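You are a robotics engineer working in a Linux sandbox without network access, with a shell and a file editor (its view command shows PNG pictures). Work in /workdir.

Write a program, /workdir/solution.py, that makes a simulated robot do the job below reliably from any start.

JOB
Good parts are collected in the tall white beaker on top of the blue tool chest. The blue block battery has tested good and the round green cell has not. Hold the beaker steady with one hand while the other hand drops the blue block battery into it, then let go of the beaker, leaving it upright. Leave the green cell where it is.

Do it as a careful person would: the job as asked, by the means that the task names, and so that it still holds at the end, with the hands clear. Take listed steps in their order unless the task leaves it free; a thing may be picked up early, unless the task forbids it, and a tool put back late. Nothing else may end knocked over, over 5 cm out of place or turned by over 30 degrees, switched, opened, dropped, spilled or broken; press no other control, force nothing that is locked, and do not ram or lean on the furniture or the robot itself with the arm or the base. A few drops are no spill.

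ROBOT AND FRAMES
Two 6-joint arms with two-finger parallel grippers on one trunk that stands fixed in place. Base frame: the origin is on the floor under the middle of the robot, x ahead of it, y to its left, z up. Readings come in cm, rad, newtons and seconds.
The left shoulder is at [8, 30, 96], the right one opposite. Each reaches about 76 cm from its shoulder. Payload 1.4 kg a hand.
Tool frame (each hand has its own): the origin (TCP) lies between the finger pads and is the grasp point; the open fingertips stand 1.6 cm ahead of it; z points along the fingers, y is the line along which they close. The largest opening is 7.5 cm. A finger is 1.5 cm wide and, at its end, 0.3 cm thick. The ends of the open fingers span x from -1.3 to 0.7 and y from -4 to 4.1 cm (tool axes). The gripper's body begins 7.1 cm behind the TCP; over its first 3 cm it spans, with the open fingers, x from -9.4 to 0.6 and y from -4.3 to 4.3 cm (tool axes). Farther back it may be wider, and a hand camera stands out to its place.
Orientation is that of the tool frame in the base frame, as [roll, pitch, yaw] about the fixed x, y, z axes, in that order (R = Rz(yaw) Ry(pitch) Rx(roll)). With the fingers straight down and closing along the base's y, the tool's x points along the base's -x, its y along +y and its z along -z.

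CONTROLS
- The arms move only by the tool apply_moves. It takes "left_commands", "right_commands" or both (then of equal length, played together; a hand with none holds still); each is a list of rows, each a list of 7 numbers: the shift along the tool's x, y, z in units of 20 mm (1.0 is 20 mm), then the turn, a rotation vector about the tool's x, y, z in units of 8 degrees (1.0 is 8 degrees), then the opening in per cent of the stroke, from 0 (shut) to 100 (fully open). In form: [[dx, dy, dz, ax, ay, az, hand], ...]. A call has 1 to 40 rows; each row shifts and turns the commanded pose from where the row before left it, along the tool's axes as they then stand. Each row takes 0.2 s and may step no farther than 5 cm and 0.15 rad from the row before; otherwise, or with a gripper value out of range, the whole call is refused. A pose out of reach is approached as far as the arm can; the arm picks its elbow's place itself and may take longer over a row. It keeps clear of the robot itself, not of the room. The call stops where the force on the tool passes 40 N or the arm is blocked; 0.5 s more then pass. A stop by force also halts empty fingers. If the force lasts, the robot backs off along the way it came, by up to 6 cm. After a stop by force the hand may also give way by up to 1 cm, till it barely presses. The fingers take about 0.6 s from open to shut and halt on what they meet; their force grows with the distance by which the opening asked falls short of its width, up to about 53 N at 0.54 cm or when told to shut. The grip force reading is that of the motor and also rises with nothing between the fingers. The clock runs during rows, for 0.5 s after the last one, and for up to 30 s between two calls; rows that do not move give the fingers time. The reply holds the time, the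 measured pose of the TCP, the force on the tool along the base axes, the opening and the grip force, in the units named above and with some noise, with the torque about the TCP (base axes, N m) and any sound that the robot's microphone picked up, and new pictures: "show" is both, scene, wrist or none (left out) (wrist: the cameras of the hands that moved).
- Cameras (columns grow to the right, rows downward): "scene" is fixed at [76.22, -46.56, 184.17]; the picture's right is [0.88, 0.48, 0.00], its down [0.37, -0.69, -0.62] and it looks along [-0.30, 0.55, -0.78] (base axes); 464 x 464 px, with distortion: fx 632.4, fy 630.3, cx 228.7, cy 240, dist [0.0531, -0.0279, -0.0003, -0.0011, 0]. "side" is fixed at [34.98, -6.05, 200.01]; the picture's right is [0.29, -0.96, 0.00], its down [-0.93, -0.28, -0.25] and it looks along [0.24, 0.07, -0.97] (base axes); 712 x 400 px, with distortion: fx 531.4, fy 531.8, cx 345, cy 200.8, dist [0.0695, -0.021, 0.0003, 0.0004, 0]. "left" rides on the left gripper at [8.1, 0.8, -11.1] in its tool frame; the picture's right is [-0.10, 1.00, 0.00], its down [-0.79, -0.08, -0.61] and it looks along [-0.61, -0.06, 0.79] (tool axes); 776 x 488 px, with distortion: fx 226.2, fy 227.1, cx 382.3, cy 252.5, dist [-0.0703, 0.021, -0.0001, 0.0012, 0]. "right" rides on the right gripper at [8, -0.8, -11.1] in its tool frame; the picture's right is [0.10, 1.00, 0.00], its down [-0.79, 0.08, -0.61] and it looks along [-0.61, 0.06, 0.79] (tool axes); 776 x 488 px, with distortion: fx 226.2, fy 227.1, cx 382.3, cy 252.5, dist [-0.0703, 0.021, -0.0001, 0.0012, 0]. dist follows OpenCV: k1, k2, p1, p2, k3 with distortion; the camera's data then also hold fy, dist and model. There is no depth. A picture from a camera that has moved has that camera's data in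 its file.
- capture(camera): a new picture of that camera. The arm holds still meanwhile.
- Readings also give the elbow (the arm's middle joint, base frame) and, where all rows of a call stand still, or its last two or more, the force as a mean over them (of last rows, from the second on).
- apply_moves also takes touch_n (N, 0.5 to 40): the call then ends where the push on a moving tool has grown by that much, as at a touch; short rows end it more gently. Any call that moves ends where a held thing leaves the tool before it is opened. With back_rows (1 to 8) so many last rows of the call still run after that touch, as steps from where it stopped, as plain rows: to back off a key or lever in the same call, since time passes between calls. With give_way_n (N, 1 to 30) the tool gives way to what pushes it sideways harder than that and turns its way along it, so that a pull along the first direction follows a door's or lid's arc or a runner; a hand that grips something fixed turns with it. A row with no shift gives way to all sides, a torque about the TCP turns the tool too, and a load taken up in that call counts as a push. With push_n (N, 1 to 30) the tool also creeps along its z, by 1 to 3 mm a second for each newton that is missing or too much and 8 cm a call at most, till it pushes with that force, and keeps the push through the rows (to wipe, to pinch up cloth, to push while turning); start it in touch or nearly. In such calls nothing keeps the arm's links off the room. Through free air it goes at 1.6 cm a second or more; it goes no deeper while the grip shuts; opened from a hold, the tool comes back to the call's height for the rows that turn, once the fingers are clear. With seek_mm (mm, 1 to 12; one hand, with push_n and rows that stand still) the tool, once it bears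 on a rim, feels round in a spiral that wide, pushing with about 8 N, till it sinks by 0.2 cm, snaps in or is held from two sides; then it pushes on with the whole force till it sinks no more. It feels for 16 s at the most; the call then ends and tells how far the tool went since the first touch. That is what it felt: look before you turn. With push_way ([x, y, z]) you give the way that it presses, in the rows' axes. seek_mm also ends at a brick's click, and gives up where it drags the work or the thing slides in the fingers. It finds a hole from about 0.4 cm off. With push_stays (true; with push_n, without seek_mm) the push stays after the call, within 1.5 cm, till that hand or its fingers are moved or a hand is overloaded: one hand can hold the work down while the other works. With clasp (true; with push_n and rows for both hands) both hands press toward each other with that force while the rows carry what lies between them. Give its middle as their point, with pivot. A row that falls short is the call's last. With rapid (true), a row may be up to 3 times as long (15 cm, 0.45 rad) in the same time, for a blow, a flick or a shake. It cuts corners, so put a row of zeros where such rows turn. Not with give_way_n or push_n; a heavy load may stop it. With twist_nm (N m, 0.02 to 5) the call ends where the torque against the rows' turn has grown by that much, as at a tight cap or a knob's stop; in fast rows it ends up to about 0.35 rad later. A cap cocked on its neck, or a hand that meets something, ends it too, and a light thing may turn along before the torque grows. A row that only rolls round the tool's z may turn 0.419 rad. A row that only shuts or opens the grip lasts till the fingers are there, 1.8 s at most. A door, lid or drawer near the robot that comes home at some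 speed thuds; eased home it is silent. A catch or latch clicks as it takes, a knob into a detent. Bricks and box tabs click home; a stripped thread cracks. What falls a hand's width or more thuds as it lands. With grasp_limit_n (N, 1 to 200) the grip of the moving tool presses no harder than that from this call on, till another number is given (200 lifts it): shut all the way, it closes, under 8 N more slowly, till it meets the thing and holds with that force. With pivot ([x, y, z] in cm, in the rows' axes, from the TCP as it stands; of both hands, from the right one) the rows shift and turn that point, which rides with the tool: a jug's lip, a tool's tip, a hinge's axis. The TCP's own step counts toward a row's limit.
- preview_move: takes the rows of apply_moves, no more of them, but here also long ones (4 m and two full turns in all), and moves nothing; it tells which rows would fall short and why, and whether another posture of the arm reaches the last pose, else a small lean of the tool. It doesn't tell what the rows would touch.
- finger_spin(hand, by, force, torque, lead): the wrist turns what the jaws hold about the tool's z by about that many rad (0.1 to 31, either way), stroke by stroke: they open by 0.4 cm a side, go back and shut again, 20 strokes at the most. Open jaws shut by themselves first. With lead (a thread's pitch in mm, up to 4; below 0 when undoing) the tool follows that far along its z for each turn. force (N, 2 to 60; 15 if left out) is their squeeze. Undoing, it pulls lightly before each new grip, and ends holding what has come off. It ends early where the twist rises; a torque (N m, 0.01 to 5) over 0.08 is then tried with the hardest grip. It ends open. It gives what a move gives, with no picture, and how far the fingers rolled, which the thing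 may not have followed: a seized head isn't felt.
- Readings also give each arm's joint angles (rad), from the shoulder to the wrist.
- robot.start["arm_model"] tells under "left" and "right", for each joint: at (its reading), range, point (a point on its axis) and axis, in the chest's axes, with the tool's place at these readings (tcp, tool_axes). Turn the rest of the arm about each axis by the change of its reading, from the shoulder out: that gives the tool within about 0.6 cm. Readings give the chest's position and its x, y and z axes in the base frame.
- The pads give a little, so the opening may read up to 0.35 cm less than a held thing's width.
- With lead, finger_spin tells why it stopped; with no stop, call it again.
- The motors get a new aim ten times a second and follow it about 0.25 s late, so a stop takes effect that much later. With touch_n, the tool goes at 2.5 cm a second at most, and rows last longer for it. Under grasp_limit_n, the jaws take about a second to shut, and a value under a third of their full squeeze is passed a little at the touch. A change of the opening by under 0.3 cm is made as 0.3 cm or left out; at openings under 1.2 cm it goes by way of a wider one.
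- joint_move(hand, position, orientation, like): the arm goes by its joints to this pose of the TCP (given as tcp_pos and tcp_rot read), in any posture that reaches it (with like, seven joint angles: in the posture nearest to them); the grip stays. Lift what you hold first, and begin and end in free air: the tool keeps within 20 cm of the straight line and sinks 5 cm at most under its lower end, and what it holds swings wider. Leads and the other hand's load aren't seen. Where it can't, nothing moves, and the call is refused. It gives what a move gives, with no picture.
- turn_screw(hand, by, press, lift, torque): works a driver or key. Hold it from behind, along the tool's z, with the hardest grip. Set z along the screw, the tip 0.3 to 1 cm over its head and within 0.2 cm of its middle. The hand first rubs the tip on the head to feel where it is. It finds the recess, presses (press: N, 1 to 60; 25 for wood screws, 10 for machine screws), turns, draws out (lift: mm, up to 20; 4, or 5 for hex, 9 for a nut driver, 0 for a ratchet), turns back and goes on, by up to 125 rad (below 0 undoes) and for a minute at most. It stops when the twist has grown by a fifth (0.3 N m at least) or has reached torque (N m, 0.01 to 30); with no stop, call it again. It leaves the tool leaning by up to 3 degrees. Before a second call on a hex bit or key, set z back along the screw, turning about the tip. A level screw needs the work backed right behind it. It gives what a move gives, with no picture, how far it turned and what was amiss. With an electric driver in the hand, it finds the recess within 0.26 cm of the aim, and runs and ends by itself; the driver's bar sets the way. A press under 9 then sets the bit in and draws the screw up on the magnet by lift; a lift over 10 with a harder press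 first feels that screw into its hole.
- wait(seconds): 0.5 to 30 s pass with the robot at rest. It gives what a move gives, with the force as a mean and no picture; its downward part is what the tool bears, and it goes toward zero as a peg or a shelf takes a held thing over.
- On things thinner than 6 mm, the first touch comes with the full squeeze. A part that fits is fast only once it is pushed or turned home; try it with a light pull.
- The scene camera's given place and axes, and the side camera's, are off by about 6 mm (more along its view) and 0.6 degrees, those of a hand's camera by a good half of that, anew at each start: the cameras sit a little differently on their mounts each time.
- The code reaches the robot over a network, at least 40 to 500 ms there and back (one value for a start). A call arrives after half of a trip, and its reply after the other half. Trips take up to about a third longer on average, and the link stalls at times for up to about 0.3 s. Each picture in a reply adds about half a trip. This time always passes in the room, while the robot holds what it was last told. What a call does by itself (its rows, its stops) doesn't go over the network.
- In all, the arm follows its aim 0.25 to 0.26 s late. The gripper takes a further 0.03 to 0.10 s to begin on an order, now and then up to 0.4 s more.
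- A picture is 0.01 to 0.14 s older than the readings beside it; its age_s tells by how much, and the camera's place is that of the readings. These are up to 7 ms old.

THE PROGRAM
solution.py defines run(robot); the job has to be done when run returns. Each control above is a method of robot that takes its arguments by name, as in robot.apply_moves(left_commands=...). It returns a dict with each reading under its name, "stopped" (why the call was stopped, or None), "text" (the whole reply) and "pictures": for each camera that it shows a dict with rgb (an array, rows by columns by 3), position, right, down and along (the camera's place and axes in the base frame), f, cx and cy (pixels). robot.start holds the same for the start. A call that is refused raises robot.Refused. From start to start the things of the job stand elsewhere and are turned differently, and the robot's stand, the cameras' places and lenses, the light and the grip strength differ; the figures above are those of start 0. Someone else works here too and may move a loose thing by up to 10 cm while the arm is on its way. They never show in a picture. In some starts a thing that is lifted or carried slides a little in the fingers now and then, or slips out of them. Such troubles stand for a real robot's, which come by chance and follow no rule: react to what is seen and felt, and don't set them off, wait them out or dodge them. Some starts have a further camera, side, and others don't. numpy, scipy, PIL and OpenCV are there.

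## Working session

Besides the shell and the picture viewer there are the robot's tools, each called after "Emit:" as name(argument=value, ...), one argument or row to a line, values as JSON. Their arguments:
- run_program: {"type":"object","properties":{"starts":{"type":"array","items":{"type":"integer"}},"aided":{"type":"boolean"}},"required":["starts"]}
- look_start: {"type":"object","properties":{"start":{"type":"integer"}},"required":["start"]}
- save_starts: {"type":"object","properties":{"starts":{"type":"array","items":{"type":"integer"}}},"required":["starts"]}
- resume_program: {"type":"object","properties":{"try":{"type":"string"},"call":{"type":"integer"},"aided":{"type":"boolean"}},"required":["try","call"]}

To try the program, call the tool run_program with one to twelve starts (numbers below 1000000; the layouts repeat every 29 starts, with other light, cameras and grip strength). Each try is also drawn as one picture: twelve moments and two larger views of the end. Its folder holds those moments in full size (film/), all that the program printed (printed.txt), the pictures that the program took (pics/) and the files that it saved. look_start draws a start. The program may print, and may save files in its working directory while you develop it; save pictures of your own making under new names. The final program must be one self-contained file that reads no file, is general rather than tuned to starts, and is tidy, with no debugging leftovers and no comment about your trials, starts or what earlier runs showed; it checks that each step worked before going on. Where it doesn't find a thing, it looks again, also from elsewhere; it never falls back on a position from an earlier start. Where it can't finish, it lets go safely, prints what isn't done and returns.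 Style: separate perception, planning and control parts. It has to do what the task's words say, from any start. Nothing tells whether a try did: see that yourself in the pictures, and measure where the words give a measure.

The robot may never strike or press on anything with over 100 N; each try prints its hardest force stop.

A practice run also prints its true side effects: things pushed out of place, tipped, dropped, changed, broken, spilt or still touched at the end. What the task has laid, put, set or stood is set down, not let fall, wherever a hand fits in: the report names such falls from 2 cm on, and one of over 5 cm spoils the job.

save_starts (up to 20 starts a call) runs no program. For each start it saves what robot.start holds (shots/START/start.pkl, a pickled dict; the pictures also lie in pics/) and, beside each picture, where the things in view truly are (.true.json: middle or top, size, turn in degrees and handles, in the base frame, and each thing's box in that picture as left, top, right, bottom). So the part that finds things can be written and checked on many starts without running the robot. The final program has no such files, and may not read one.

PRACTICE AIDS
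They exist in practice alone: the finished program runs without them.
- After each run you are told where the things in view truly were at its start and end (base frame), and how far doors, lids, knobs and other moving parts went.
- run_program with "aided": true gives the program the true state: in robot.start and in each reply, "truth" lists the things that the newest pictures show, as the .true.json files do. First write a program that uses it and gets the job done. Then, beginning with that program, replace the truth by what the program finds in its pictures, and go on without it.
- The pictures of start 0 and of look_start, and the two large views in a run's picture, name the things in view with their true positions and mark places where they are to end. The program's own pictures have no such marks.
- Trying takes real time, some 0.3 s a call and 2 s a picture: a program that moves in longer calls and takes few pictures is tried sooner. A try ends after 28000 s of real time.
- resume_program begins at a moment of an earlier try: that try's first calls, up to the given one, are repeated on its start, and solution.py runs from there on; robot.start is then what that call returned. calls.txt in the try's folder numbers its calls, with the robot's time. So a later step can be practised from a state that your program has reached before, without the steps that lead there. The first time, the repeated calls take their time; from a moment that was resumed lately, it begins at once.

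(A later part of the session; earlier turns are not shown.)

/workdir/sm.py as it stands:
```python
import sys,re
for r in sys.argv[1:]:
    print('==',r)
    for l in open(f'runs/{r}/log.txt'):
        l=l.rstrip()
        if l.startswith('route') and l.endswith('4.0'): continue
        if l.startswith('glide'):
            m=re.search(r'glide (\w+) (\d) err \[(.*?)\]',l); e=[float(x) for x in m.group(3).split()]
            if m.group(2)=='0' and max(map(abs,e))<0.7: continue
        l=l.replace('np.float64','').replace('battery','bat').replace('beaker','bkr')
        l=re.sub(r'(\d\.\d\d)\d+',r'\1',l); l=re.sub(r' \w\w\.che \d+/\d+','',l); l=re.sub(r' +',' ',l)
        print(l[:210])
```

```bash
cd /workdir && cat dev/p0_head.py dev/p1_percep.py
```

```text
"""Hold the beaker by its rim with one hand and drop the block battery into it with the other.

Lengths are in cm and angles in rad, in the robot's base frame.
"""
import copy
from dataclasses import dataclass, replace

import cv2
import numpy as np
from scipy.sparse.csgraph import shortest_path
from scipy.spatial.transform import Rotation

UP = np.array([0.0, 0.0, 1.0])
DEG = np.pi / 180
SIDES = ("left", "right")
STROKE = 7.5

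# Sizes of the furniture and of the things of the job.
TOP_Z = 96.0                         # the mat on the chest
MAT_HALF = np.array([22.1, 33.1])    # half its depth and width, inside the lip
LIP_WIDTH, LIP_HEIGHT = 1.0, 0.9
BEAKER_HEIGHT, RIM_RADIUS, FOOT_RADIUS, WALL = 13.0, 4.8, 4.45, 0.25
RIM_Z = TOP_Z + BEAKER_HEIGHT
STANDING, ON_EDGE, FLAT = (2.55, 1.7, 4.45), (4.45, 1.7, 2.55), (4.45, 2.55, 1.7)


def heading(angle):
    """Level unit vectors at these azimuths."""
    angle = np.asarray(angle, float)
    return np.stack([np.cos(angle), np.sin(angle), np.zeros_like(angle)], -1)


def azimuth(vector):
    return np.arctan2(vector[..., 1], vector[..., 0])


def dot(a, b):
    return np.einsum("...i,...i->...", a, b)


def length(vector):
    return np.sqrt(dot(vector, vector))


def turned(vector, angle):
    """Vectors turned about the vertical."""
    c, s = np.cos(angle), np.sin(angle)
    x, y = c * vector[..., 0] - s * vector[..., 1], s * vector[..., 0] + c * vector[..., 1]
    return np.stack([x, y, np.broadcast_to(vector[..., 2], x.shape)], -1)


def transposed(matrix):
    return np.swapaxes(matrix, -1, -2)


def foot(place):
    """The point on the mat for places given as (x, y, yaw)."""
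    return place * [1, 1, 0] + TOP_Z * UP


def apart(place, other):
    """The distance on the mat between places."""
    return length((place - other)[..., :2])


def grid(*axes):
    """Every combination of the values on these axes, one a row."""
    return np.stack(np.meshgrid(*axes, indexing="ij"), -1).reshape(-1, len(axes))


# ======================================================================================
# Perception: outlines of known shapes are laid on the edges in the pictures
# ======================================================================================

BLUE, BRIGHT, ANY = range(3)         # an edge has blue inside, brighter inside, or any contrast
EDGE_SCALE = (0.05, 0.05, 0.04)      # the slope at which an edge counts as half sure
EDGE_BLOOM = np.array([0.4, 0.5, 0.0])   # pixels by which an edge shows outside its place
DIRECTIONS = 16


@dataclass
class Outline:
    """Points on a thing's edges; seen from the camera, the inside is left of each tangent."""
    points: np.ndarray
    tangents: np.ndarray
    kinds: np.ndarray
    shown: np.ndarray


@dataclass
class Chest:
    place: np.ndarray
    name, roughness = "chest", 0.1

    def outline(self, place, eye):
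        """The line between the mat and the blue lip."""
        local, inward = [], []
        for axis, count in ((0, 30), (1, 20)):
            for side, along in grid([-1, 1], np.linspace(-0.96, 0.96, count)):
                local.append(np.r_[np.roll([side, along], axis) * MAT_HALF, 0])
                inward.append(np.r_[np.roll([-side, 0], axis), 0])
        yaw = place[..., None, 2]
        points = foot(place)[..., None, :] + turned(np.array(local), yaw)
        inward = turned(np.array(inward), yaw)
        over_lip = dot(eye[..., None, :] - points, inward) < 0
        points = points + LIP_HEIGHT * over_lip[..., None] * UP
        return Outline(points, np.cross(UP, inward), np.full(len(local), BLUE), np.ones_like(over_lip))

    def hides(self, eye, points):
        """Whether the lip stands between the eye and these points."""
        eye, points = self.local(eye), self.local(points)
        beyond = np.maximum(np.abs(eye[:2]) - MAT_HALF, 0)
        entry = (beyond / (np.abs(points - eye)[..., :2] + 1e-6)).max(-1)
        return (entry > 0) & (eye[2] + entry * (points[..., 2] - eye[2]) < LIP_HEIGHT + 0.15)

    def local(self, points):
        """Points in the chest's axes: depth, side and height over the mat."""
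        return turned(points - foot(self.place), -self.place[2])

    def places(self, step, inset):
        """Places all over the mat."""
        half = MAT_HALF - inset
        local = grid(np.arange(-half[0], half[0], step), np.arange(-half[1], half[1], step), [0.0])
        return (turned(local, self.place[2]) + self.place) * [1, 1, 0]


@dataclass
class Beaker:
    place: np.ndarray
    name, roughness = "beaker", 0.1

    def outline(self, place, eye):
        """The rim, both flanks and the near side of the foot."""
        base = foot(place)[..., None, :]
        to_eye = eye[..., None, :] - base
        facing, height = azimuth(to_eye), to_eye[..., 2]
        taper = (RIM_RADIUS - FOOT_RADIUS) / BEAKER_HEIGHT
        flank = np.arccos(np.clip((FOOT_RADIUS + taper * height) / length(to_eye[..., :2]), 0, 0.99))
        around, rise = np.linspace(-np.pi, np.pi, 36, endpoint=False), np.linspace(0.1, 0.95, 14)
        angle = facing + np.concatenate([around + 0 * flank, flank + 0 * rise, -flank + 0 * rise,
                                         flank * np.linspace(-0.8, 0.8, 6)], -1)
        z = BEAKER_HEIGHT * np.r_[np.ones(36), rise, rise, np.zeros(6)]
        on_rim, on_foot = z == BEAKER_HEIGHT, z == 0
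        points = base + (FOOT_RADIUS + taper * z - 0.2 * on_foot)[:, None] * heading(angle) + z[:, None] * UP
        tangents = np.where((on_rim | on_foot)[:, None], heading(angle + np.pi / 2), UP)
        from_above = height > BEAKER_HEIGHT + 0.06 * length(to_eye)
        shown = ~on_rim | from_above | (np.cos(angle - facing) > np.cos(flank))
        return Outline(points, tangents, np.where(on_rim & from_above, BRIGHT, ANY), shown)

    def hides(self, eye, points):
        """Whether the beaker stands between the eye and these points."""
        rays, centre = points - eye, (self.place - eye)[:2]
        span = length(rays[..., :2]) + 1e-6
        along = rays[..., :2] @ centre / span
        half_chord = np.sqrt(np.maximum((RIM_RADIUS + 0.2) ** 2 - centre @ centre + along ** 2, 0))
        leaves = np.minimum((along + half_chord) / span, 1)
        return ((half_chord > 0) & (along > 0) & (along - half_chord < span)
                & (eye[2] + leaves * rays[..., 2] < RIM_Z + 0.2))


@dataclass
class Battery:
    place: np.ndarray
    size: tuple = STANDING
    name, roughness = "battery", 0.12

    def outline(self, place, eye):
        """The silhouette of the block."""
        half, axes = np.array(self.size) / 2, np.eye(3)
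        local, first, second = [], [], []
        for k in range(3):
            for a, b in grid([-1, 1], [-1, 1]):
                u, v = a * axes[(k + 1) % 3], b * axes[(k + 2) % 3]
                for along in np.linspace(-0.7, 0.7, 1 + int(1.7 * self.size[k])):
                    local.append((u + v + along * axes[k] + UP) * half)
                    first.append(u)
                    second.append(v)
        yaw = place[..., None, 2]
        points = foot(place)[..., None, :] + turned(np.array(local), yaw)
        first, second = turned(np.array(first), yaw), turned(np.array(second), yaw)
        to_eye = eye[..., None, :] - points
        sees_first, sees_second = dot(to_eye, first) > 0, dot(to_eye, second) > 0
        tangents = np.cross(first, second) * np.where(sees_first, 1, -1)[..., None]
        return Outline(points, tangents, np.full(len(local), BLUE), sees_first != sees_second)

    def hides(self, eye, points):
        return np.zeros(points.shape[:-1], bool)


@dataclass
class Fingers:
    """Both fingertips, in tool axes; their place is (opening, 0, 0)."""
    place: np.ndarray
    name, roughness = "fingers", 0.0
    CORNERS = np.array([(-4.0, 0.0, -3.3), (-0.72, 0.0, 1.37), (0.62, 0.0, 1.38), (0.62, 0.29, 1.35),
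                        (0.64, 0.74, -1.33), (0.64, 1.51, -3.2)])
    COUNTS = (8, 3, 1, 7, 6)

    def outline(self, place, eye):
        """The silhouettes of the dark fingers against what lies behind them."""
        steps = np.repeat(np.diff(self.CORNERS, axis=0), self.COUNTS, 0)
        share = np.concatenate([(np.arange(count) + 0.7) / (count + 0.4) for count in self.COUNTS])
        one = np.repeat(self.CORNERS[:-1], self.COUNTS, 0) + share[:, None] * steps
        outward = np.repeat([[0, 0.5, 0], [0, -0.5, 0]], len(one), 0)
        points = np.vstack([one, one * [1, -1, 1]]) + place[..., None, :1] * outward
        tangents = np.vstack([steps, steps * [-1, 1, -1]])
        return Outline(points, tangents / length(tangents)[:, None], np.full(len(outward), BRIGHT),
                       np.ones(points.shape[:-1], bool))


class View:
    """One picture with its lens and its edges.

    name is the camera's error in the belief, and pose(error) gives the camera's place and axes.
    blockers are balls (x, y, z, radius) that fill the robot's parts.
    """

    def __init__(self, picture, name, pose, blockers):
        self.name, self.pose, self.blockers = name, pose, blockers
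        self.focal = np.array([picture["f"], picture.get("fy", picture["f"])])
        self.centre = np.array([picture["cx"], picture["cy"]])
        self.dist = np.array(picture.get("dist", np.zeros(5)), float)
        rgb = cv2.GaussianBlur(np.asarray(picture["rgb"], np.float32), (0, 0), 0.8)
        self.size = np.array(rgb.shape[1::-1])
        red, green, blue = cv2.split(rgb)
        self.blue = np.clip((blue - np.maximum(red, 0.9 * green)) / (blue + red + 20), 0, 0.3)
        self.green = np.clip((green - np.maximum(red, 0.75 * blue)) / (green + red + 20), 0, 0.3)
        layers = np.dstack([self.blue, np.log(rgb + 25)])
        self.slopes = [cv2.Sobel(layers, cv2.CV_32F, dx, 1 - dx, scale=0.125) for dx in (1, 0)]
        self.maps = {}

    def project(self, points, pose):
        """Pixels of points (..., n, 3), and whether they lie in the picture."""
        eye, axes = pose
        local = (points - eye[..., None, :]) @ transposed(axes)
        depth = np.maximum(local[..., 2], 0.5)
        x, y = local[..., 0] / depth, local[..., 1] / depth
        k1, k2, p1, p2, k3 = self.dist
        r2 = np.minimum(x * x + y * y, 5.0)
        gain = 1 + r2 * (k1 + r2 * (k2 + r2 * k3))
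        u = (x * gain + 2 * p1 * x * y + p2 * (r2 + 2 * x * x)) * self.focal[0] + self.centre[0]
        v = (y * gain + 2 * p2 * x * y + p1 * (r2 + 2 * y * y)) * self.focal[1] + self.centre[1]
        inside = (depth > 1) & (r2 < 5) & (u > 3) & (v > 3) & (u < self.size[0] - 4) & (v < self.size[1] - 4)
        return np.stack([u, v], -1), inside

    def trace(self, outline, pose):
        """Pixels, inward normals and visibility of an outline."""
        pixels, inside = self.project(outline.points, pose)
        step = self.project(outline.points + 0.05 * outline.tangents, pose)[0] - pixels
        normals = step[..., ::-1] * [1, -1] / (length(step)[..., None] + 1e-9)
        return pixels - EDGE_BLOOM[outline.kinds][..., None] * normals, normals, inside & outline.shown

    def clear(self, eye, points, things):
        """Whether neither the robot nor one of these things stands between the eye and the points."""
        rays, centres = points - eye, self.blockers[:, :3] - eye
        reach = length(rays)[..., None]
        nearest = rays @ centres.T / reach
        along = np.clip(nearest, 0, reach)
        hidden = (dot(centres, centres) - 2 * along * nearest + along ** 2 < self.blockers[:, 3] ** 2).any(-1)
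        for thing in things:
            hidden |= thing.hides(eye, points)
        return ~hidden

    @staticmethod
    def sample(image, pixels):
        flat = pixels.reshape(-1, 2).astype(np.float32)
        padded = np.resize(flat, (-(-len(flat) // 1000), 1000, 2))
        values = cv2.remap(image, padded, None, cv2.INTER_LINEAR)
        return values.reshape(-1, *image.shape[2:])[:len(flat)].reshape(pixels.shape[:-1] + image.shape[2:])

    @staticmethod
    def edge_rater(dx, dy, kind):
        """From the layers' slopes, a function that rates an edge of this kind (0 to 1) by its normal."""
        if kind == ANY:
            xx, xy, yy = (dot(a[..., 1:], b[..., 1:]) for a, b in ((dx, dx), (dx, dy), (dy, dy)))
        else:
            x, y = (d[..., 0].copy() if kind == BLUE else dot(d[..., 1:], np.float32([1, 1, 1]) / 3) for d in (dx, dy))

        def rate(c, s):
            if kind == ANY:
                across = np.abs(c * c * xx + 2 * c * s * xy + s * s * yy)
                slope = np.sqrt(across) - np.sqrt(np.abs(xx + yy - across))
            else:
                slope = c * x + s * y - np.abs(c * y - s * x)
            slope = np.maximum(slope, 0)
            return slope / (slope + EDGE_SCALE[kind])
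        return rate

    def edge_maps(self, kind, slack):
        """At half size, for each direction, how near a fitting edge each pixel is."""
        if (kind, slack) not in self.maps:
            if slack == 0:
                rate = self.edge_rater(*self.slopes, kind)
                normals = heading(np.arange(DIRECTIONS) * 2 * np.pi / DIRECTIONS).astype(np.float32)
                maps = [cv2.dilate(rate(c, s), np.ones((2, 2), np.uint8))[1::2, 1::2] for c, s, _ in normals]
            else:
                maps = [cv2.GaussianBlur(cv2.dilate(fine, np.ones((2 * slack + 1,) * 2, np.uint8)), (0, 0), 0.6 * slack)
                        for fine in self.edge_maps(kind, 0)]
            self.maps[kind, slack] = np.array(maps)
        return self.maps[kind, slack]

    def support(self, outline, pose, tolerance):
        """How far the edges speak for each of many outlines that may lie off by tolerance pixels."""
        slack = min((0, 1, 2, 3, 5, 8), key=lambda half: abs(2 * half + 1 - tolerance))
        pixels, normals, shown = self.trace(outline, pose)
        column, row = np.moveaxis(np.clip(pixels / 2 + 0.25, 0, self.size // 2 - 1).astype(int), -1, 0)
        direction = np.rint(azimuth(normals) * DIRECTIONS / (2 * np.pi)).astype(int) % DIRECTIONS
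        values = np.zeros(shown.shape)
        for kind in np.unique(outline.kinds):
            values += (outline.kinds == kind) * self.edge_maps(kind, slack)[direction, row, column]
        return ((values - 0.12) * shown).sum(-1) / np.maximum(outline.shown.sum(-1), 1)

    def nearest_edges(self, pixels, normals, kinds, reach, units):
        """Offset along each normal to the likeliest edge within reach, in units of so many pixels, and its rating."""
        offsets = np.arange(-reach, reach + 0.1, 0.5)
        tangents = normals[:, ::-1] * [1, -1]
        spots = (pixels[:, None, None] + offsets[:, None, None] * (units * normals)[:, None, None]
                 + np.array([-1.5, 0, 1.5])[:, None] * tangents[:, None, None])
        dx, dy = (self.sample(image, spots).mean(2) for image in self.slopes)
        rating = np.choose(kinds[:, None], [self.edge_rater(dx, dy, kind)(normals[:, :1], normals[:, 1:])
                                            for kind in (BLUE, BRIGHT, ANY)])
        left, middle, right = rating[:, :-2], rating[:, 1:-1], rating[:, 2:]
        peaks = middle * ((middle > left) & (middle >= right))
        rows, best = np.arange(len(pixels)), np.argmax(peaks / (1 + (2 * offsets[1:-1] / reach) ** 2), 1)
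        bend = np.minimum(left + right - 2 * middle, -1e-6)[rows, best]
        return offsets[1:-1][best] + np.clip(0.25 * (left - right)[rows, best] / bend, -0.25, 0.25), peaks[rows, best]


class Belief:
    """Named values, the things' places and the cameras' errors, with their joint covariance."""

    def __init__(self, sizes):
        ends = np.cumsum(list(sizes.values()))
        self.index = {name: np.arange(end - size, end) for (name, size), end in zip(sizes.items(), ends)}
        self.mean, self.cov = np.zeros(ends[-1]), np.eye(ends[-1])

    def __getitem__(self, name):
        return self.mean[self.index[name]]

    def reset(self, name, value, sigma):
        index = self.index[name]
        self.mean[index] = value
        self.cov[index] = self.cov[:, index] = 0
        self.loosen(name, sigma)

    def loosen(self, name, sigma):
        self.cov[self.index[name], self.index[name]] += np.square(sigma)

    def spread(self, name):
        """A matrix that turns unit noise into this value's uncertainty."""
        return np.linalg.cholesky(self.cov[np.ix_(self.index[name], self.index[name])]).T


@dataclass
class Fit:
    mean: np.ndarray
    cov: np.ndarray
    met: dict           # for each view and thing, how many outline points lie on an edge
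    in_view: dict       # and how many could have

    def share(self, name, least=12):
        """The largest share of a thing's outline that lies on edges, over the views that show it."""
        return max((self.met[key] / max(count, least) for key, count in self.in_view.items() if key[1] == name),
                   default=0)

    def covers(self, name, least=16):
        """Whether some view has enough of a thing's outline in sight to tell if it is there."""
        return any(count >= least for key, count in self.in_view.items() if key[1] == name)


def edge_terms(belief, mean, view, thing, clear, reach):
    """For one outline in one view: offsets to the edges, their ratings and how they change with the belief.

    Offsets count in pixels, or in the outline's roughness (cm) where a thing is so near that this is more.
    """
    index = np.r_[belief.index[view.name], belief.index[thing.name]]
    trial = mean[index] + 1e-4 * np.eye(len(index) + 1, len(index), -1)
    pose = view.pose(trial[:, :-3])
    outline = thing.outline(trial[:, -3:], pose[0])
    pixels, normals, shown = view.trace(outline, pose)
    used = shown.all(0) & clear & (np.ptp(np.broadcast_to(outline.kinds, shown.shape), axis=0) == 0)
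    slopes = np.zeros((used.sum(), len(mean)))
    if not used.any():
        return np.zeros(0), np.zeros(0), slopes
    pixels, normals, kinds = pixels[:, used], normals[0, used], np.broadcast_to(outline.kinds, shown.shape)[0, used]
    units = np.clip(thing.roughness * view.focal[0] / length(outline.points[0, used] - pose[0][0]), 1, 3)[:, None]
    slopes[:, index] = dot(pixels[1:] - pixels[0], normals).T / 1e-4 / units
    return (*view.nearest_edges(pixels[0], normals, kinds, reach, units), slopes)


def fit_outlines(belief, views, things, reach, start=None):
    """The belief adjusted till the things' outlines lie on edges that are at most reach pixels away."""
    mean = belief.mean if start is None else start
    prior = np.linalg.inv(belief.cov)
    pairs = []
    for view in views:
        eye = view.pose(mean[belief.index[view.name]])[0]
        for thing in things:
            others = [other for other in things if other is not thing and not isinstance(thing, Beaker)]
            pairs.append((view, thing, view.clear(eye, thing.outline(thing.place, eye).points, others)))
    for reach in (*np.geomspace(reach, 3, 4), 3, 3):
        terms = [edge_terms(belief, mean, *pair, reach) for pair in pairs]
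        offsets, ratings, slopes = (np.concatenate(part) for part in zip(*terms))
        step = np.zeros(len(mean))
        for _ in range(4):
            weights = ratings / (1 + ((offsets - slopes @ step) / (0.3 * reach)) ** 2) ** 2 / (0.4 * reach) ** 2
            information = slopes.T * weights @ slopes + prior
            step = np.linalg.solve(information, slopes.T * weights @ offsets + prior @ (belief.mean - mean))
        mean = mean + step
    keys = [(view.name, thing.name) for view, thing, _ in pairs]
    met = [((np.abs(offset - slope @ step) < 1.3) & (rating > 0.15)).sum() for offset, rating, slope in terms]
    return Fit(mean, np.linalg.inv(information), dict(zip(keys, met)), dict(zip(keys, (len(t[0]) for t in terms))))


def climb(score, candidates, spread, tolerance, rounds=3):
    """The best few candidates and their scores, found by trying ever closer around the leaders."""
    random = np.random.default_rng(0)
    for k in range(rounds):
        scores = np.concatenate([score(part, tolerance / 2 ** k)
                                 for part in np.array_split(candidates, 1 + len(candidates) // 1500)])
        leaders = np.argsort(-scores)[:max(40 >> k, 8)]
        best, scores = candidates[leaders], scores[leaders]
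        scatter = random.normal(size=(800, len(spread))) @ spread / 2 ** k
        candidates = np.vstack([best, best[random.integers(len(best), size=len(scatter))] + scatter])
    return best, scores


def find_camera(belief, view, things, tolerance):
    """The fit for a camera that may be far off, with the things taken as known."""
    mean, spread = belief[view.name], belief.spread(view.name)

    def score(errors, pixels):
        pose = view.pose(errors)
        outlines = (thing.outline(np.tile(thing.place, (len(errors), 1)), pose[0]) for thing in things)
        return (sum(view.support(outline, pose, pixels) for outline in outlines)
                - 0.003 * length((errors - mean) @ np.linalg.inv(spread)) ** 2)

    errors = mean + np.random.default_rng(1).normal(size=(2500, len(mean))) @ spread
    fits = []
    for error in climb(score, errors, 0.35 * spread, tolerance)[0][:3]:
        start = belief.mean.copy()
        start[belief.index[view.name]] = error
        fits.append(fit_outlines(belief, [view], things, 6, start))
    return max(fits, key=lambda fit: sum(fit.met.values()))


def find_thing(belief, views, thing, places, spread, others):
    """The thing at the place, near one of these, that the views speak for most; and its score."""
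    poses = [view.pose(belief[view.name]) for view in views]
    middle = foot(places.mean(0))

    def score(candidates, tolerance):
        total = np.zeros(len(candidates))
        for view, pose in zip(views, poses):
            tops = foot(candidates) + 2 * UP
            seen = view.clear(pose[0], tops, others) if others else np.ones(len(tops), bool)
            pixels = tolerance * view.focal[0] / length(middle - pose[0])
            total[seen] += view.support(thing.outline(candidates[seen], pose[0]), pose, pixels)
        return total

    best, scores = climb(score, places, np.diag(spread), 1.3 * spread[0])
    return replace(thing, place=best[0]), scores[0]


def rigid_pose(eye, axes):
    """The pose function of a camera whose error is a small turn and a shift."""
    return lambda error: (eye + error[..., 3:], axes @ Rotation.from_rotvec(error[..., :3]).as_matrix())


def given_pose(picture):
    return np.array(picture["position"], float), np.array([picture[k] for k in ("right", "down", "along")], float)
```

```bash
cd /workdir && cat dev/p1b_scene.py dev/dbg.py rp.py; python3 sm.py 010_start15 | cut -c1-260
```

```text
class Scene:
    """What is known of the things, and of how far the cameras and the arms lie from their readings."""
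    CAMERA_ERROR = [0.7 * DEG] * 3 + [0.8] * 3
    MOUNT_ERROR = [0.35 * DEG] * 3 + [0.4] * 3
    ARM_ERROR = np.r_[np.array([1.0, 1.0, 1.2, 2.0, 2.5, 2.5]) * DEG, [0.2] * 3]
    ARM_DRIFT = np.r_[np.array([0.1, 0.15, 0.15, 0.25, 0.25, 0.25]) * DEG, [0.1] * 3]
    THING_DRIFT = {"beaker": (0.4, 0.4, 0), "battery": (0.2, 0.2, 3 * DEG)}
    SEEN = {"chest": 0.35, "beaker": 0.5, "battery": 0.5, "fingers": 0.55}

    def __init__(self, arms):
        self.arms = arms
        self.belief = Belief(dict(chest=3, beaker=3, battery=3, scene=6, side=6, left=9, right=9))
        for name in ("scene", "side"):
            self.belief.reset(name, 0, self.CAMERA_ERROR)
        for side in SIDES:
            self.belief.reset(side, 0, self.ARM_ERROR)
        self.chest = self.beaker = self.battery = self.cell = None
        self.resting = STANDING         # the battery's size as it last rested on the mat
        self.mounts, self.aligned = {}, set()

    def view(self, name, picture, postures):
        """A view from a picture taken with the arms in these postures (joints and opening of each side)."""
        balls = {side: self.arms[side].balls(*postures[side]) for side in SIDES}
        if name not in SIDES:
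            return View(picture, name, rigid_pose(*given_pose(picture)), np.vstack(list(balls.values())))
        arm, (joints, opening) = self.arms[name], postures[name]
        balls[name] = balls[name][:CAMERA.start] - [0, 0, 0, 0.2]
        view = View(picture, name, None, np.zeros((0, 4)))
        (eye, axes), (position, tool) = given_pose(picture), arm.read_pose(joints)
        mount = (eye - position) @ tool, axes @ tool
        if name not in self.mounts and opening > STROKE - 0.2:
            self.measure_mount(view, mount, opening)
        eye, axes = self.mounts.get(name, mount)

        def pose(error):
            position, tool = arm.chain(joints, error)[:2]
            return position + tool @ eye, axes @ transposed(tool)

        view.pose, view.blockers = pose, np.vstack(list(balls.values()))
        return view

    def measure_mount(self, view, mount, opening):
        """Finds where a hand's camera truly sits from where it shows the fingertips."""
        belief = Belief({view.name: 6, "fingers": 3})
        belief.reset(view.name, 0, self.MOUNT_ERROR)
        belief.reset("fingers", [opening, 0, 0], 0.02)
        view.pose = rigid_pose(*mount)
        fit = find_camera(belief, view, [Fingers(belief["fingers"])], 9)
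        if self.shows(fit, "fingers"):
            self.mounts[view.name] = view.pose(fit.mean[:6])

    def shows(self, fit, name):
        return fit.share(name) >= self.SEEN[name]

    def accept(self, fit, things):
        self.belief.mean, self.belief.cov = fit.mean, fit.cov
        for thing in things:
            setattr(self, thing.name, thing)
        for thing in filter(None, (self.chest, self.beaker, self.battery)):
            setattr(self, thing.name, replace(thing, place=self.belief[thing.name]))
        if self.battery:
            self.resting = self.battery.size
        for side, arm in self.arms.items():
            arm.error = self.belief[side]

    def expect(self, thing):
        """Notes that the robot has put a thing at a new place."""
        self.belief.reset(thing.name, thing.place, (0.7, 0.7, 8 * DEG))
        setattr(self, thing.name, thing)

    def forget_battery(self):
        self.battery = self.resting = None

    def find_chest(self, views):
        """Looks for the chest anywhere before the robot, with its front toward it."""
        depth, side, yaw = grid(np.arange(52, 96, 2.5), np.arange(-35, 41, 3), np.arange(-64, 65, 4) * DEG).T
        places = turned(np.c_[depth, side, yaw], yaw)
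        chest, _ = find_thing(self.belief, views, Chest(None), places, (1.8, 1.8, 2 * DEG), [])
        belief = copy.deepcopy(self.belief)
        belief.reset("chest", chest.place, (2, 2, 2 * DEG))
        fit = fit_outlines(belief, views, [chest], 16)
        if self.shows(fit, "chest"):
            self.belief.reset("chest", fit.mean[belief.index["chest"]], (2, 2, 2 * DEG))
            self.chest = replace(chest, place=self.belief["chest"])

    def align(self, view):
        """Finds a camera's error from the known things; tells whether that worked."""
        things = [thing for thing in (self.chest, self.beaker) if thing]
        fit = find_camera(self.belief, view, things, 16)
        if any(self.shows(fit, thing.name) for thing in things):
            self.accept(fit, [])
            self.aligned.add(view.name)
        return view.name in self.aligned

    def update(self, views, wanted):
        """Learns from new views, and searches the mat for wanted things that aren't where they were.

        Gives the names of the things that were seen, and of those whose place none of the views shows.
        """
        for view in views:
            if view.name in SIDES:
                self.belief.loosen(view.name, self.ARM_DRIFT)
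        views = [view for view in views if view.name in self.aligned or self.align(view)]
        seen, hidden, best = [self.chest], set(), None
        for name, search in (("beaker", self.search_beaker), ("battery", self.search_battery)):
            thing, fit = getattr(self, name), None
            if thing and views:
                self.belief.loosen(name, self.THING_DRIFT[name])
                fit = fit_outlines(self.belief, views, seen + [thing], 8)
            if not (fit and fit.covers(name)):
                hidden.add(name)
            if views and name in wanted and not (fit and self.shows(fit, name)):
                thing, belief = search(views), copy.deepcopy(self.belief)
                belief.reset(name, thing.place, (1, 1, 12 * DEG))
                fit = fit_outlines(belief, views, seen + [thing], 6)
                if self.shows(fit, name):
                    self.belief = belief
            if fit and self.shows(fit, name):
                seen, best = seen + [thing], fit
        if best:
            self.accept(best, seen)
        return {thing.name for thing in seen}, hidden

    def search_beaker(self, views):
        places = self.chest.places(1.2, FOOT_RADIUS - 1)
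        return find_thing(self.belief, views, Beaker(None), places, (0.8, 0.8, 0), [])[0]

    def search_battery(self, views):
        """The likeliest battery among the bluest places; in doubt it rests on the same face as before."""
        others = [self.beaker] if self.beaker else []
        places = self.chest.places(0.7, 0.5)
        blue = sum(np.minimum(self.colour(view, view.blue, foot(places) + 1.3 * UP), 0.15) for view in views)
        for beaker in others:
            blue[apart(places, beaker.place) < FOOT_RADIUS] = 0
        places = (places[np.argsort(-blue)[:500], None] + np.arange(0, 180, 30)[:, None] * DEG * UP).reshape(-1, 3)
        found = [find_thing(self.belief, views, Battery(None, size), places, (0.4, 0.4, 12 * DEG), others)
                 for size in (STANDING, ON_EDGE, FLAT)]
        return max(found, key=lambda pair: pair[1] * (1.25 if pair[0].size == self.resting else 1))[0]

    def find_cell(self, views):
        """Notes where the green cell lies, so that it can be kept clear of."""
        places = self.chest.places(0.5, 1)
        green = sum(np.clip(self.colour(view, view.green, foot(places) + 0.7 * UP) - 0.07, 0, 0.06)
                    for view in views if view.name in self.aligned)
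        if np.max(green) > 0.03:
            self.cell = np.median(places[green > 0.8 * green.max()], axis=0)

    def colour(self, view, layer, points):
        """The values of a view's blue or green layer where these points show."""
        pixels, inside = view.project(points, view.pose(self.belief[view.name]))
        return view.sample(layer, pixels) * inside




np.set_printoptions(precision=2,suppress=True,linewidth=220)
import pickle as _pk
_LOG=[]
_TXT=open('log.txt','w'); _print=print
def debug(*a): _print(*a,file=_TXT,flush=True)
def print(*a): _print(*a); debug(*a)
def _truth(r):
    th=r.get('truth'); 
    if th is None: return None
    return th['things'] if isinstance(th,dict) else th
def debug_look(job,hand,name,seen):
    S=job.scene; r=job.link.readings; o=f"t={r['time']:.0f} look {hand.side if hand else 'all'} {name} seen {''.join(sorted(s[:3] for s in seen))}: "
    for t in (S.beaker,S.battery):
        if t: o+=f"{t.name[:3]} {t.place[:2]} "+(f"{t.place[2]/DEG:.0f} {t.size[2]} " if t.name=='battery' else '')
    f=getattr(S,'lastfit',None)
    if f: o+=' '.join(f'{k[0][:2]}.{k[1][:3]} {f.met[k]}/{f.in_view[k]}' for k in f.met)
    if _truth(r): o+=' TRUE '+' '.join(f"{t['name'][-7:]} {t['centre']} y{t['yaw']:.0f} t{t['tilt']}" for t in _truth(r) if t['name'] in('water beaker','block battery'))
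    debug(o)
_acc=Scene.accept
def _accept(s,fit,things): s.lastfit=fit; _acc(s,fit,things)
Scene.accept=_accept
_view=Scene.view
def _v(s,name,picture,postures):
    p=dict(picture); p['rgb']=cv2.imencode('.png',np.asarray(p['rgb'],np.uint8))[1]
    v=_view(s,name,picture,postures); v.id=len(_LOG); _LOG.append(('view',name,p,postures,_truth(_JOB.link.readings),_JOB.link.readings['time'])); return v
Scene.view=_v
def _wrap(n):
    f=getattr(Scene,n)
    def g(s,*a):
        if n=='expect': _LOG.append((n,a[0].name,a[0].place,getattr(a[0],'size',None)))
        else: _LOG.append((n,*([[v.id for v in a[0]],*a[1:]] if a else [])))
        return f(s,*a)
    setattr(Scene,n,g)
for _n in ('update','find_chest','find_cell','expect','forget_battery'): _wrap(_n)
_init=Job.__init__
def _i(s,robot):
    global _JOB; _JOB=s; _init(s,robot)
    if NO_SIDE: s.fixed_cameras=['scene']
    _LOG.append(('start',{k:v for k,v in robot.start.items() if k!='pictures'}))
Job.__init__=_i
_call=Link.call
def _c(s,control,**a):
    try: return _call(s,control,**a)
    finally:
        h=[l for l in s.readings.get('text','').split('\n') if l.startswith('heard')]
        if h: debug(f"t={s.readings['time']:.0f}",*h)
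Link.call=_c
_run=run
def run(robot):
    try: _run(robot)
    finally: _pk.dump(_LOG,open('log.pkl','wb'))
from lib import *
def replay(run,want=(),s=1,verbose=True,crop=None,hook=None):
    L=pickle.load(open(f'runs/{run}/log.pkl','rb')); S=Scene(arms_of(L[0][1])); V={}; ims=[]; acc=S.accept
    def accept(fit,things): S.lastfit=fit; acc(fit,things)
    S.accept=accept
    for k,e in enumerate(L):
        if e[0]=='view':
            p=dict(e[2]); p['rgb']=cv2.imdecode(p['rgb'],1); v=S.view(e[1],p,e[3]); v.rgb=p['rgb']; v.t=e[5]; v.truth=e[4]; v.postures=e[3]; V[k]=v
        elif e[0]=='find_chest': S.find_chest([V[i] for i in e[1]])
        elif e[0]=='find_cell': S.find_cell([V[i] for i in e[1]])
        elif e[0]=='forget_battery': S.forget_battery()
        elif e[0]=='expect': S.expect(Beaker(e[2]) if e[1]=='beaker' else Battery(e[2],e[3]))
        elif e[0]=='update':
            vs=[V[i] for i in e[1]]; S.lastfit=None
            if hook: hook(S,vs,e[2],k)
            seen,hid=S.update(vs,e[2]); f=S.lastfit
            if verbose: print(k,'t=%.0f'%vs[-1].t,[v.name for v in vs],''.join(sorted(x[:3] for x in seen)),*(t.place[:2] for t in (S.beaker,S.battery) if t),S.battery and S.battery.size[2],' '.join(f'{q[0][:2]}.{q[1][:3]} {f.met[q]}/{f.in_view[q]}' for q in f.met) if f else '-')
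            if k in want:
                for v in vs: ims.append((f'{k} {v.name}',draw(v,v.rgb,v.pose(S.belief[v.name]),[S.chest,S.beaker,S.battery],s)))
    return S,ims
if __name__=='__main__':
    want=eval(sys.argv[2]) if len(sys.argv)>2 else ()
    S,ims=replay(sys.argv[1],want)
    if ims: cv2.imwrite('v/m.png',mont(ims,2,776,488)[...,::-1])
== 010_start15
t=15 look all seen batbeache: bea [52.8 37.85] bat [47.43 25.73] 66 4.45 sc.bea 60/60 sc.bat 0/0 si.bea 69/70 si.bat 32/32 le.bea 69/70 le.bat 30/32 ri.bea 62/70 ri.bat 21/27 TRUE bat [47.3, 25.5, 98.4] y-114 t
('left', (19.74), 'relay', None, 'shift', array([-3.41, -4.94, 0. ]))
t=28 look left bkr seen batbeache: bea [52.68 37.81] bat [47.31 25.73] 66 4.45 le.bea 65/70 le.bat 17/32 TRUE bat [47.3, 25.5, 98.4] y-114 t0 bkr [52.9, 37.6, 102.5] y146 t0
t=31 look left bkr seen beache: bea [52.7 37.81] bat [47.3 25.73] 66 4.45 le.bea 56/69 TRUE bat [47.3, 25.5, 98.4] y-114 t0 bkr [52.9, 37.6, 102.5] y146 t0
t=33 look left bkr seen beache: bea [52.75 37.77] bat [47.27 25.72] 66 4.45 le.bea 55/66 TRUE bat [47.3, 25.5, 98.4] y-114 t0 bkr [52.9, 37.6, 102.5] y146 t0
pinch width 0.43 21.0 expected 0.50 tilt 45.0
t=38 look left bkr seen batbeache: bea [52.8 37.84] bat [47.19 25.71] 66 4.45 le.bea 58/61 le.bat 12/16 TRUE bat [47.3, 25.5, 98.4] y-114 t0 bkr [52.8, 37.8, 102.5] y144 t1
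t=47 look left bkr seen batbeache: bea [49.33 32.94] bat [47.26 25.65] 67 4.45 le.bea 56/62 le.bat 15/23 TRUE bat [47.3, 25.5, 98.4] y-114 t0 bkr [49.4, 32.9, 102.5] y144 t0
t=52 look right bat seen batbeache: bea [49.36 33.26] bat [47.3 25.66] 67 4.45 ri.bea 30/49 ri.bat 18/29 TRUE bat [47.3, 25.5, 98.4] y-114 t0 bkr [49.4, 32.9, 102.5] y144 t0
t=54 look right bat seen batbeache: bea [49.63 33.33] bat [47.37 25.63] 66 4.45 ri.bea 18/35 ri.bat 11/22 TRUE bat [47.3, 25.5, 98.4] y-114 t0 bkr [49.4, 32.9, 102.5] y144 t0
bat width 1.67 tilt 70.0 cost 0.40
glide right 0 err [ 0.09 -0.06 -0.8 ] trim [ 0.02 0.08 -0.09] [9.3, 11.6, 1.1]
t=68 look right bkr seen che: bea [49.63 33.33] ri.bea 18/35 ri.bat 11/22 TRUE bat [45.4, 26.3, 117.4] y-125 t37 bkr [49.4, 32.8, 102.5] y144 t0
t=71 look right bkr seen beache: bea [49.68 33.3 ] ri.bea 14/22 TRUE bat [48.6, 31.1, 113.4] y-125 t37 bkr [49.4, 32.8, 102.5] y144 t0
t=74 look right bkr seen beache: bea [49.52 33.02] ri.bea 23/30 TRUE bat [49.0, 31.6, 110.0] y-125 t37 bkr [49.4, 32.8, 102.5] y144 t0
room in mouth 1.14 cost 4.60 tilt 108.0
t=76 heard: thud
glide left 0 err [-0.26 -0.08 -0.74] trim [ 0.07 -0.11 -0.01] [-5.7, -0.3, -5.6]
t=93 look left bkr seen beache: bea [52.72 37.79] le.bea 54/60 TRUE bat [52.0, 36.5, 97.8] y179 t90 bkr [52.8, 37.6, 102.5] y144 t1
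t=103 look all seen batbeache: bea [52.46 37.84] bat [55.97 15.53] 45 2.55 sc.bea 59/59 sc.bat 12/32 si.bea 69/70 si.bat 12/25 le.bea 70/70 le.bat 7/25 ri.bea 61/70 ri.bat 8/10 TRUE bkr [52.7, 37.6, 102.5] y144
('left', (18.32), 'relay', None, 'shift', array([-4.52, -6.6 , 0. ]))
t=112 look left bkr seen beache: bea [52.57 37.75] bat [55.95 15.53] 45 2.55 le.bea 64/70 TRUE bkr [52.7, 37.6, 102.5] y144 t0
t=114 look left bkr seen beache: bea [52.57 37.75] bat [55.95 15.54] 45 2.55 le.bea 57/69 TRUE bkr [52.7, 37.6, 102.5] y144 t0
t=116 look left bkr seen beache: bea [52.57 37.73] bat [55.94 15.54] 45 2.55 le.bea 54/68 TRUE bkr [52.7, 37.6, 102.5] y144 t0
pinch width 0.41 18.2 expected 0.50 tilt 45.0
t=122 look left bkr seen beache: bea [52.57 37.8 ] bat [55.94 15.53] 45 2.55 le.bea 57/62 TRUE bkr [52.6, 37.7, 102.5] y143 t0
glide left 0 err [-0.22 -0.06 -0.85] trim [-0.06 -0.06 -0.11] [-4.6, -0.5, -4.4]
t=131 look left bkr seen beache: bea [47.98 31.37] bat [55.93 15.52] 45 2.55 le.bea 53/61 TRUE bkr [48.0, 31.3, 102.5] y143 t1
t=136 look right bat seen batbeache: bea [47.77 31.67] bat [56.19 15.31] 46 2.55 ri.bea 32/51 ri.bat 9/11 TRUE bkr [48.0, 31.3, 102.5] y143 t1
Setback: the bat isn't where it was.
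t=151 look all seen batbeache: bea [47.71 31.37] bat [56.08 15.44] 47 2.55 sc.bea 8/8 sc.bat 11/32 si.bea 59/61 si.bat 11/22 ri.bea 46/66 ri.bat 0/0 TRUE bkr [48.0, 31.2, 102.5] y143 t0
t=157 look right bat seen batbeache: bea [47.7 31.36] bat [75.07 36.44] 46 2.55 ri.bea 31/51 ri.bat 10/16 sc.bea 8/8 sc.bat 0/32 si.bea 60/61 si.bat 13/32 TRUE bkr [48.0, 31.2, 102.5] y143 t0
Setback: the right hand can't get at the bat.
t=168 look all seen batbeache: bea [47.72 31.3 ] bat [57.33 16.75] 48 2.55 sc.bea 8/8 sc.bat 7/28 si.bea 62/62 si.bat 13/29 ri.bea 42/66 ri.bat 11/11 TRUE bkr [48.0, 31.1, 102.5] y143 t0
t=177 look right bat seen batbeache: bea [47.73 31.33] bat [72.93 34.18] 47 2.55 ri.bea 32/51 ri.bat 11/16 sc.bea 8/8 sc.bat 0/32 si.bea 59/61 si.bat 13/32 TRUE bkr [48.0, 31.1, 102.5] y143 t0
Setback: the right hand can't get at the bat.
t=188 look all seen batbeache: bea [47.73 31.29] bat [69.96 29.81] 46 2.55 sc.bea 8/8 sc.bat 8/24 si.bea 62/62 si.bat 13/32 ri.bea 41/67 ri.bat 13/15 TRUE bkr [47.9, 31.1, 102.5] y143 t0
t=202 look left bkr seen beache: bea [52.63 37.77] bat [69.95 29.82] 46 2.55 le.bea 52/62 TRUE bkr [52.6, 37.5, 102.6] y143 t1
t=211 look all seen batbeache: bea [52.34 37.77] bat [70.12 29.96] 46 2.55 sc.bea 60/60 sc.bat 8/32 si.bea 68/70 si.bat 13/32 le.bea 68/70 le.bat 0/8 ri.bea 63/70 ri.bat 13/13 TRUE bkr [52.6, 37.5, 102.5] y142 
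None
Setback: the things stand out of the hands' reach.
t=217 look all seen batbeache: bea [52.33 37.77] bat [70.26 30.09] 46 2.55 sc.bea 59/59 sc.bat 8/32 si.bea 68/70 si.bat 13/32 le.bea 69/70 le.bat 0/7 ri.bea 62/70 ri.bat 13/13 TRUE bkr [52.6, 37.5, 102.5] y142 
None
Setback: the things stand out of the hands' reach.
Not done: the bat isn't in the bkr (the things stand out of the hands' reach).
```

```bash
cd /workdir && cat lib.py | head -60; python3 rp.py 010_start15 "()" | cut -c1-200 | sed -n 10,22p
```

```text
import os; os.environ['OMP_NUM_THREADS']='1'; os.environ['OPENBLAS_NUM_THREADS']='1'
from util import *
import time,sys
cv2.setNumThreads(1)
exec(compile(''.join(open(f).read() for f in sorted(glob.glob('dev/p[0-3]*.py'))),'parts','exec'))
np.set_printoptions(precision=2,suppress=True,linewidth=220)
def tthings(th):
    d=th['top tool chest drawer']; a=-np.array(d['axis']); a/=np.linalg.norm(a); h=np.array(d['handles'][0])+a*26.1; b=th['block battery']
    return Chest(np.r_[h[:2],azimuth(a)]),Beaker(np.r_[th['water beaker']['centre'][:2],0]),Battery(np.r_[b['centre'][:2],b['yaw']*DEG])
def arms_of(st): return {s:Arm(s,st['arm_model'][s],st['chest position']) for s in SIDES}
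def postures_of(st): return {s:(np.delete(st[s+'_joint angles'],2),st[s+'_gripper_width']) for s in SIDES}
def rel(C,p): return C.local(foot(p))[:2]
def draw(view,rgb,pose,things,s=1):
    im=cv2.resize((255*(rgb/255.)**.75).astype(np.uint8),None,fx=s,fy=s,interpolation=cv2.INTER_CUBIC)
    for t,col in zip(things,[(255,255,0),(255,0,0),(0,255,0)]):
        if t is None: continue
        o=t.outline(t.place,pose[0]); px,n,sh=view.trace(o,pose); sh=sh&view.clear(pose[0],o.points,[x for x in things if x and x is not t and not isinstance(t,Beaker)])
        for p,nn in zip(px[sh],n[sh]):
            p=(p+.5)*s-.5; cv2.line(im,tuple(np.rint(p).astype(int)),tuple(np.rint(p+nn*2).astype(int)),col,1)
    return im
28 t=68 ['right'] che [49.63 33.33] None -
30 t=71 ['right'] beache [49.68 33.3 ] None ri.che 0/0 ri.bea 14/22
32 t=74 ['right'] beache [49.52 33.02] None ri.che 0/0 ri.bea 23/30
35 t=93 ['left'] beache [52.72 37.79] None le.che 12/28 le.bea 54/60
40 t=103 ['scene', 'side', 'left', 'right'] batbeache [52.46 37.84] [55.97 15.53] 2.55 sc.che 29/30 sc.bea 59/59 sc.bat 12/32 si.che 87/94 si.bea 69/70 si.bat 12/25 le.che 20/43 le.bea 70/70 le.bat 7/
43 t=112 ['left'] beache [52.57 37.75] [55.95 15.53] 2.55 le.che 18/33 le.bea 64/70
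45 t=114 ['left'] beache [52.57 37.75] [55.95 15.54] 2.55 le.che 17/31 le.bea 57/69
47 t=116 ['left'] beache [52.57 37.73] [55.94 15.54] 2.55 le.che 16/30 le.bea 54/68
49 t=122 ['left'] beache [52.57 37.8 ] [55.94 15.53] 2.55 le.che 16/28 le.bea 57/62
52 t=131 ['left'] beache [47.98 31.37] [55.93 15.52] 2.55 le.che 14/31 le.bea 53/61
54 t=136 ['right'] batbeache [47.77 31.67] [56.19 15.31] 2.55 ri.che 18/56 ri.bea 32/51 ri.bat 9/11
56 t=138 ['right'] beache [47.95 31.76] [56.19 15.31] 2.55 ri.che 0/60 ri.bea 34/51
59 t=138 ['right', 'scene', 'side'] beache [47.79 31.48] [56.21 15.32] 2.55 ri.che 0/61 ri.bea 29/51 sc.che 25/26 sc.bea 8/9 si.che 82/91 si.bea 61/61
```

```bash
cd /workdir && python3 rp.py 010_start15 "(40,)" >/dev/null; ls runs/010_start15 runs/010_start5
```

```text
runs/010_start15:
calls.txt
film
film.png
log.pkl
log.txt
pics
printed.txt
solution.py

runs/010_start5:
calls.txt
film
film.png
log.pkl
log.txt
pics
printed.txt
solution.py
```

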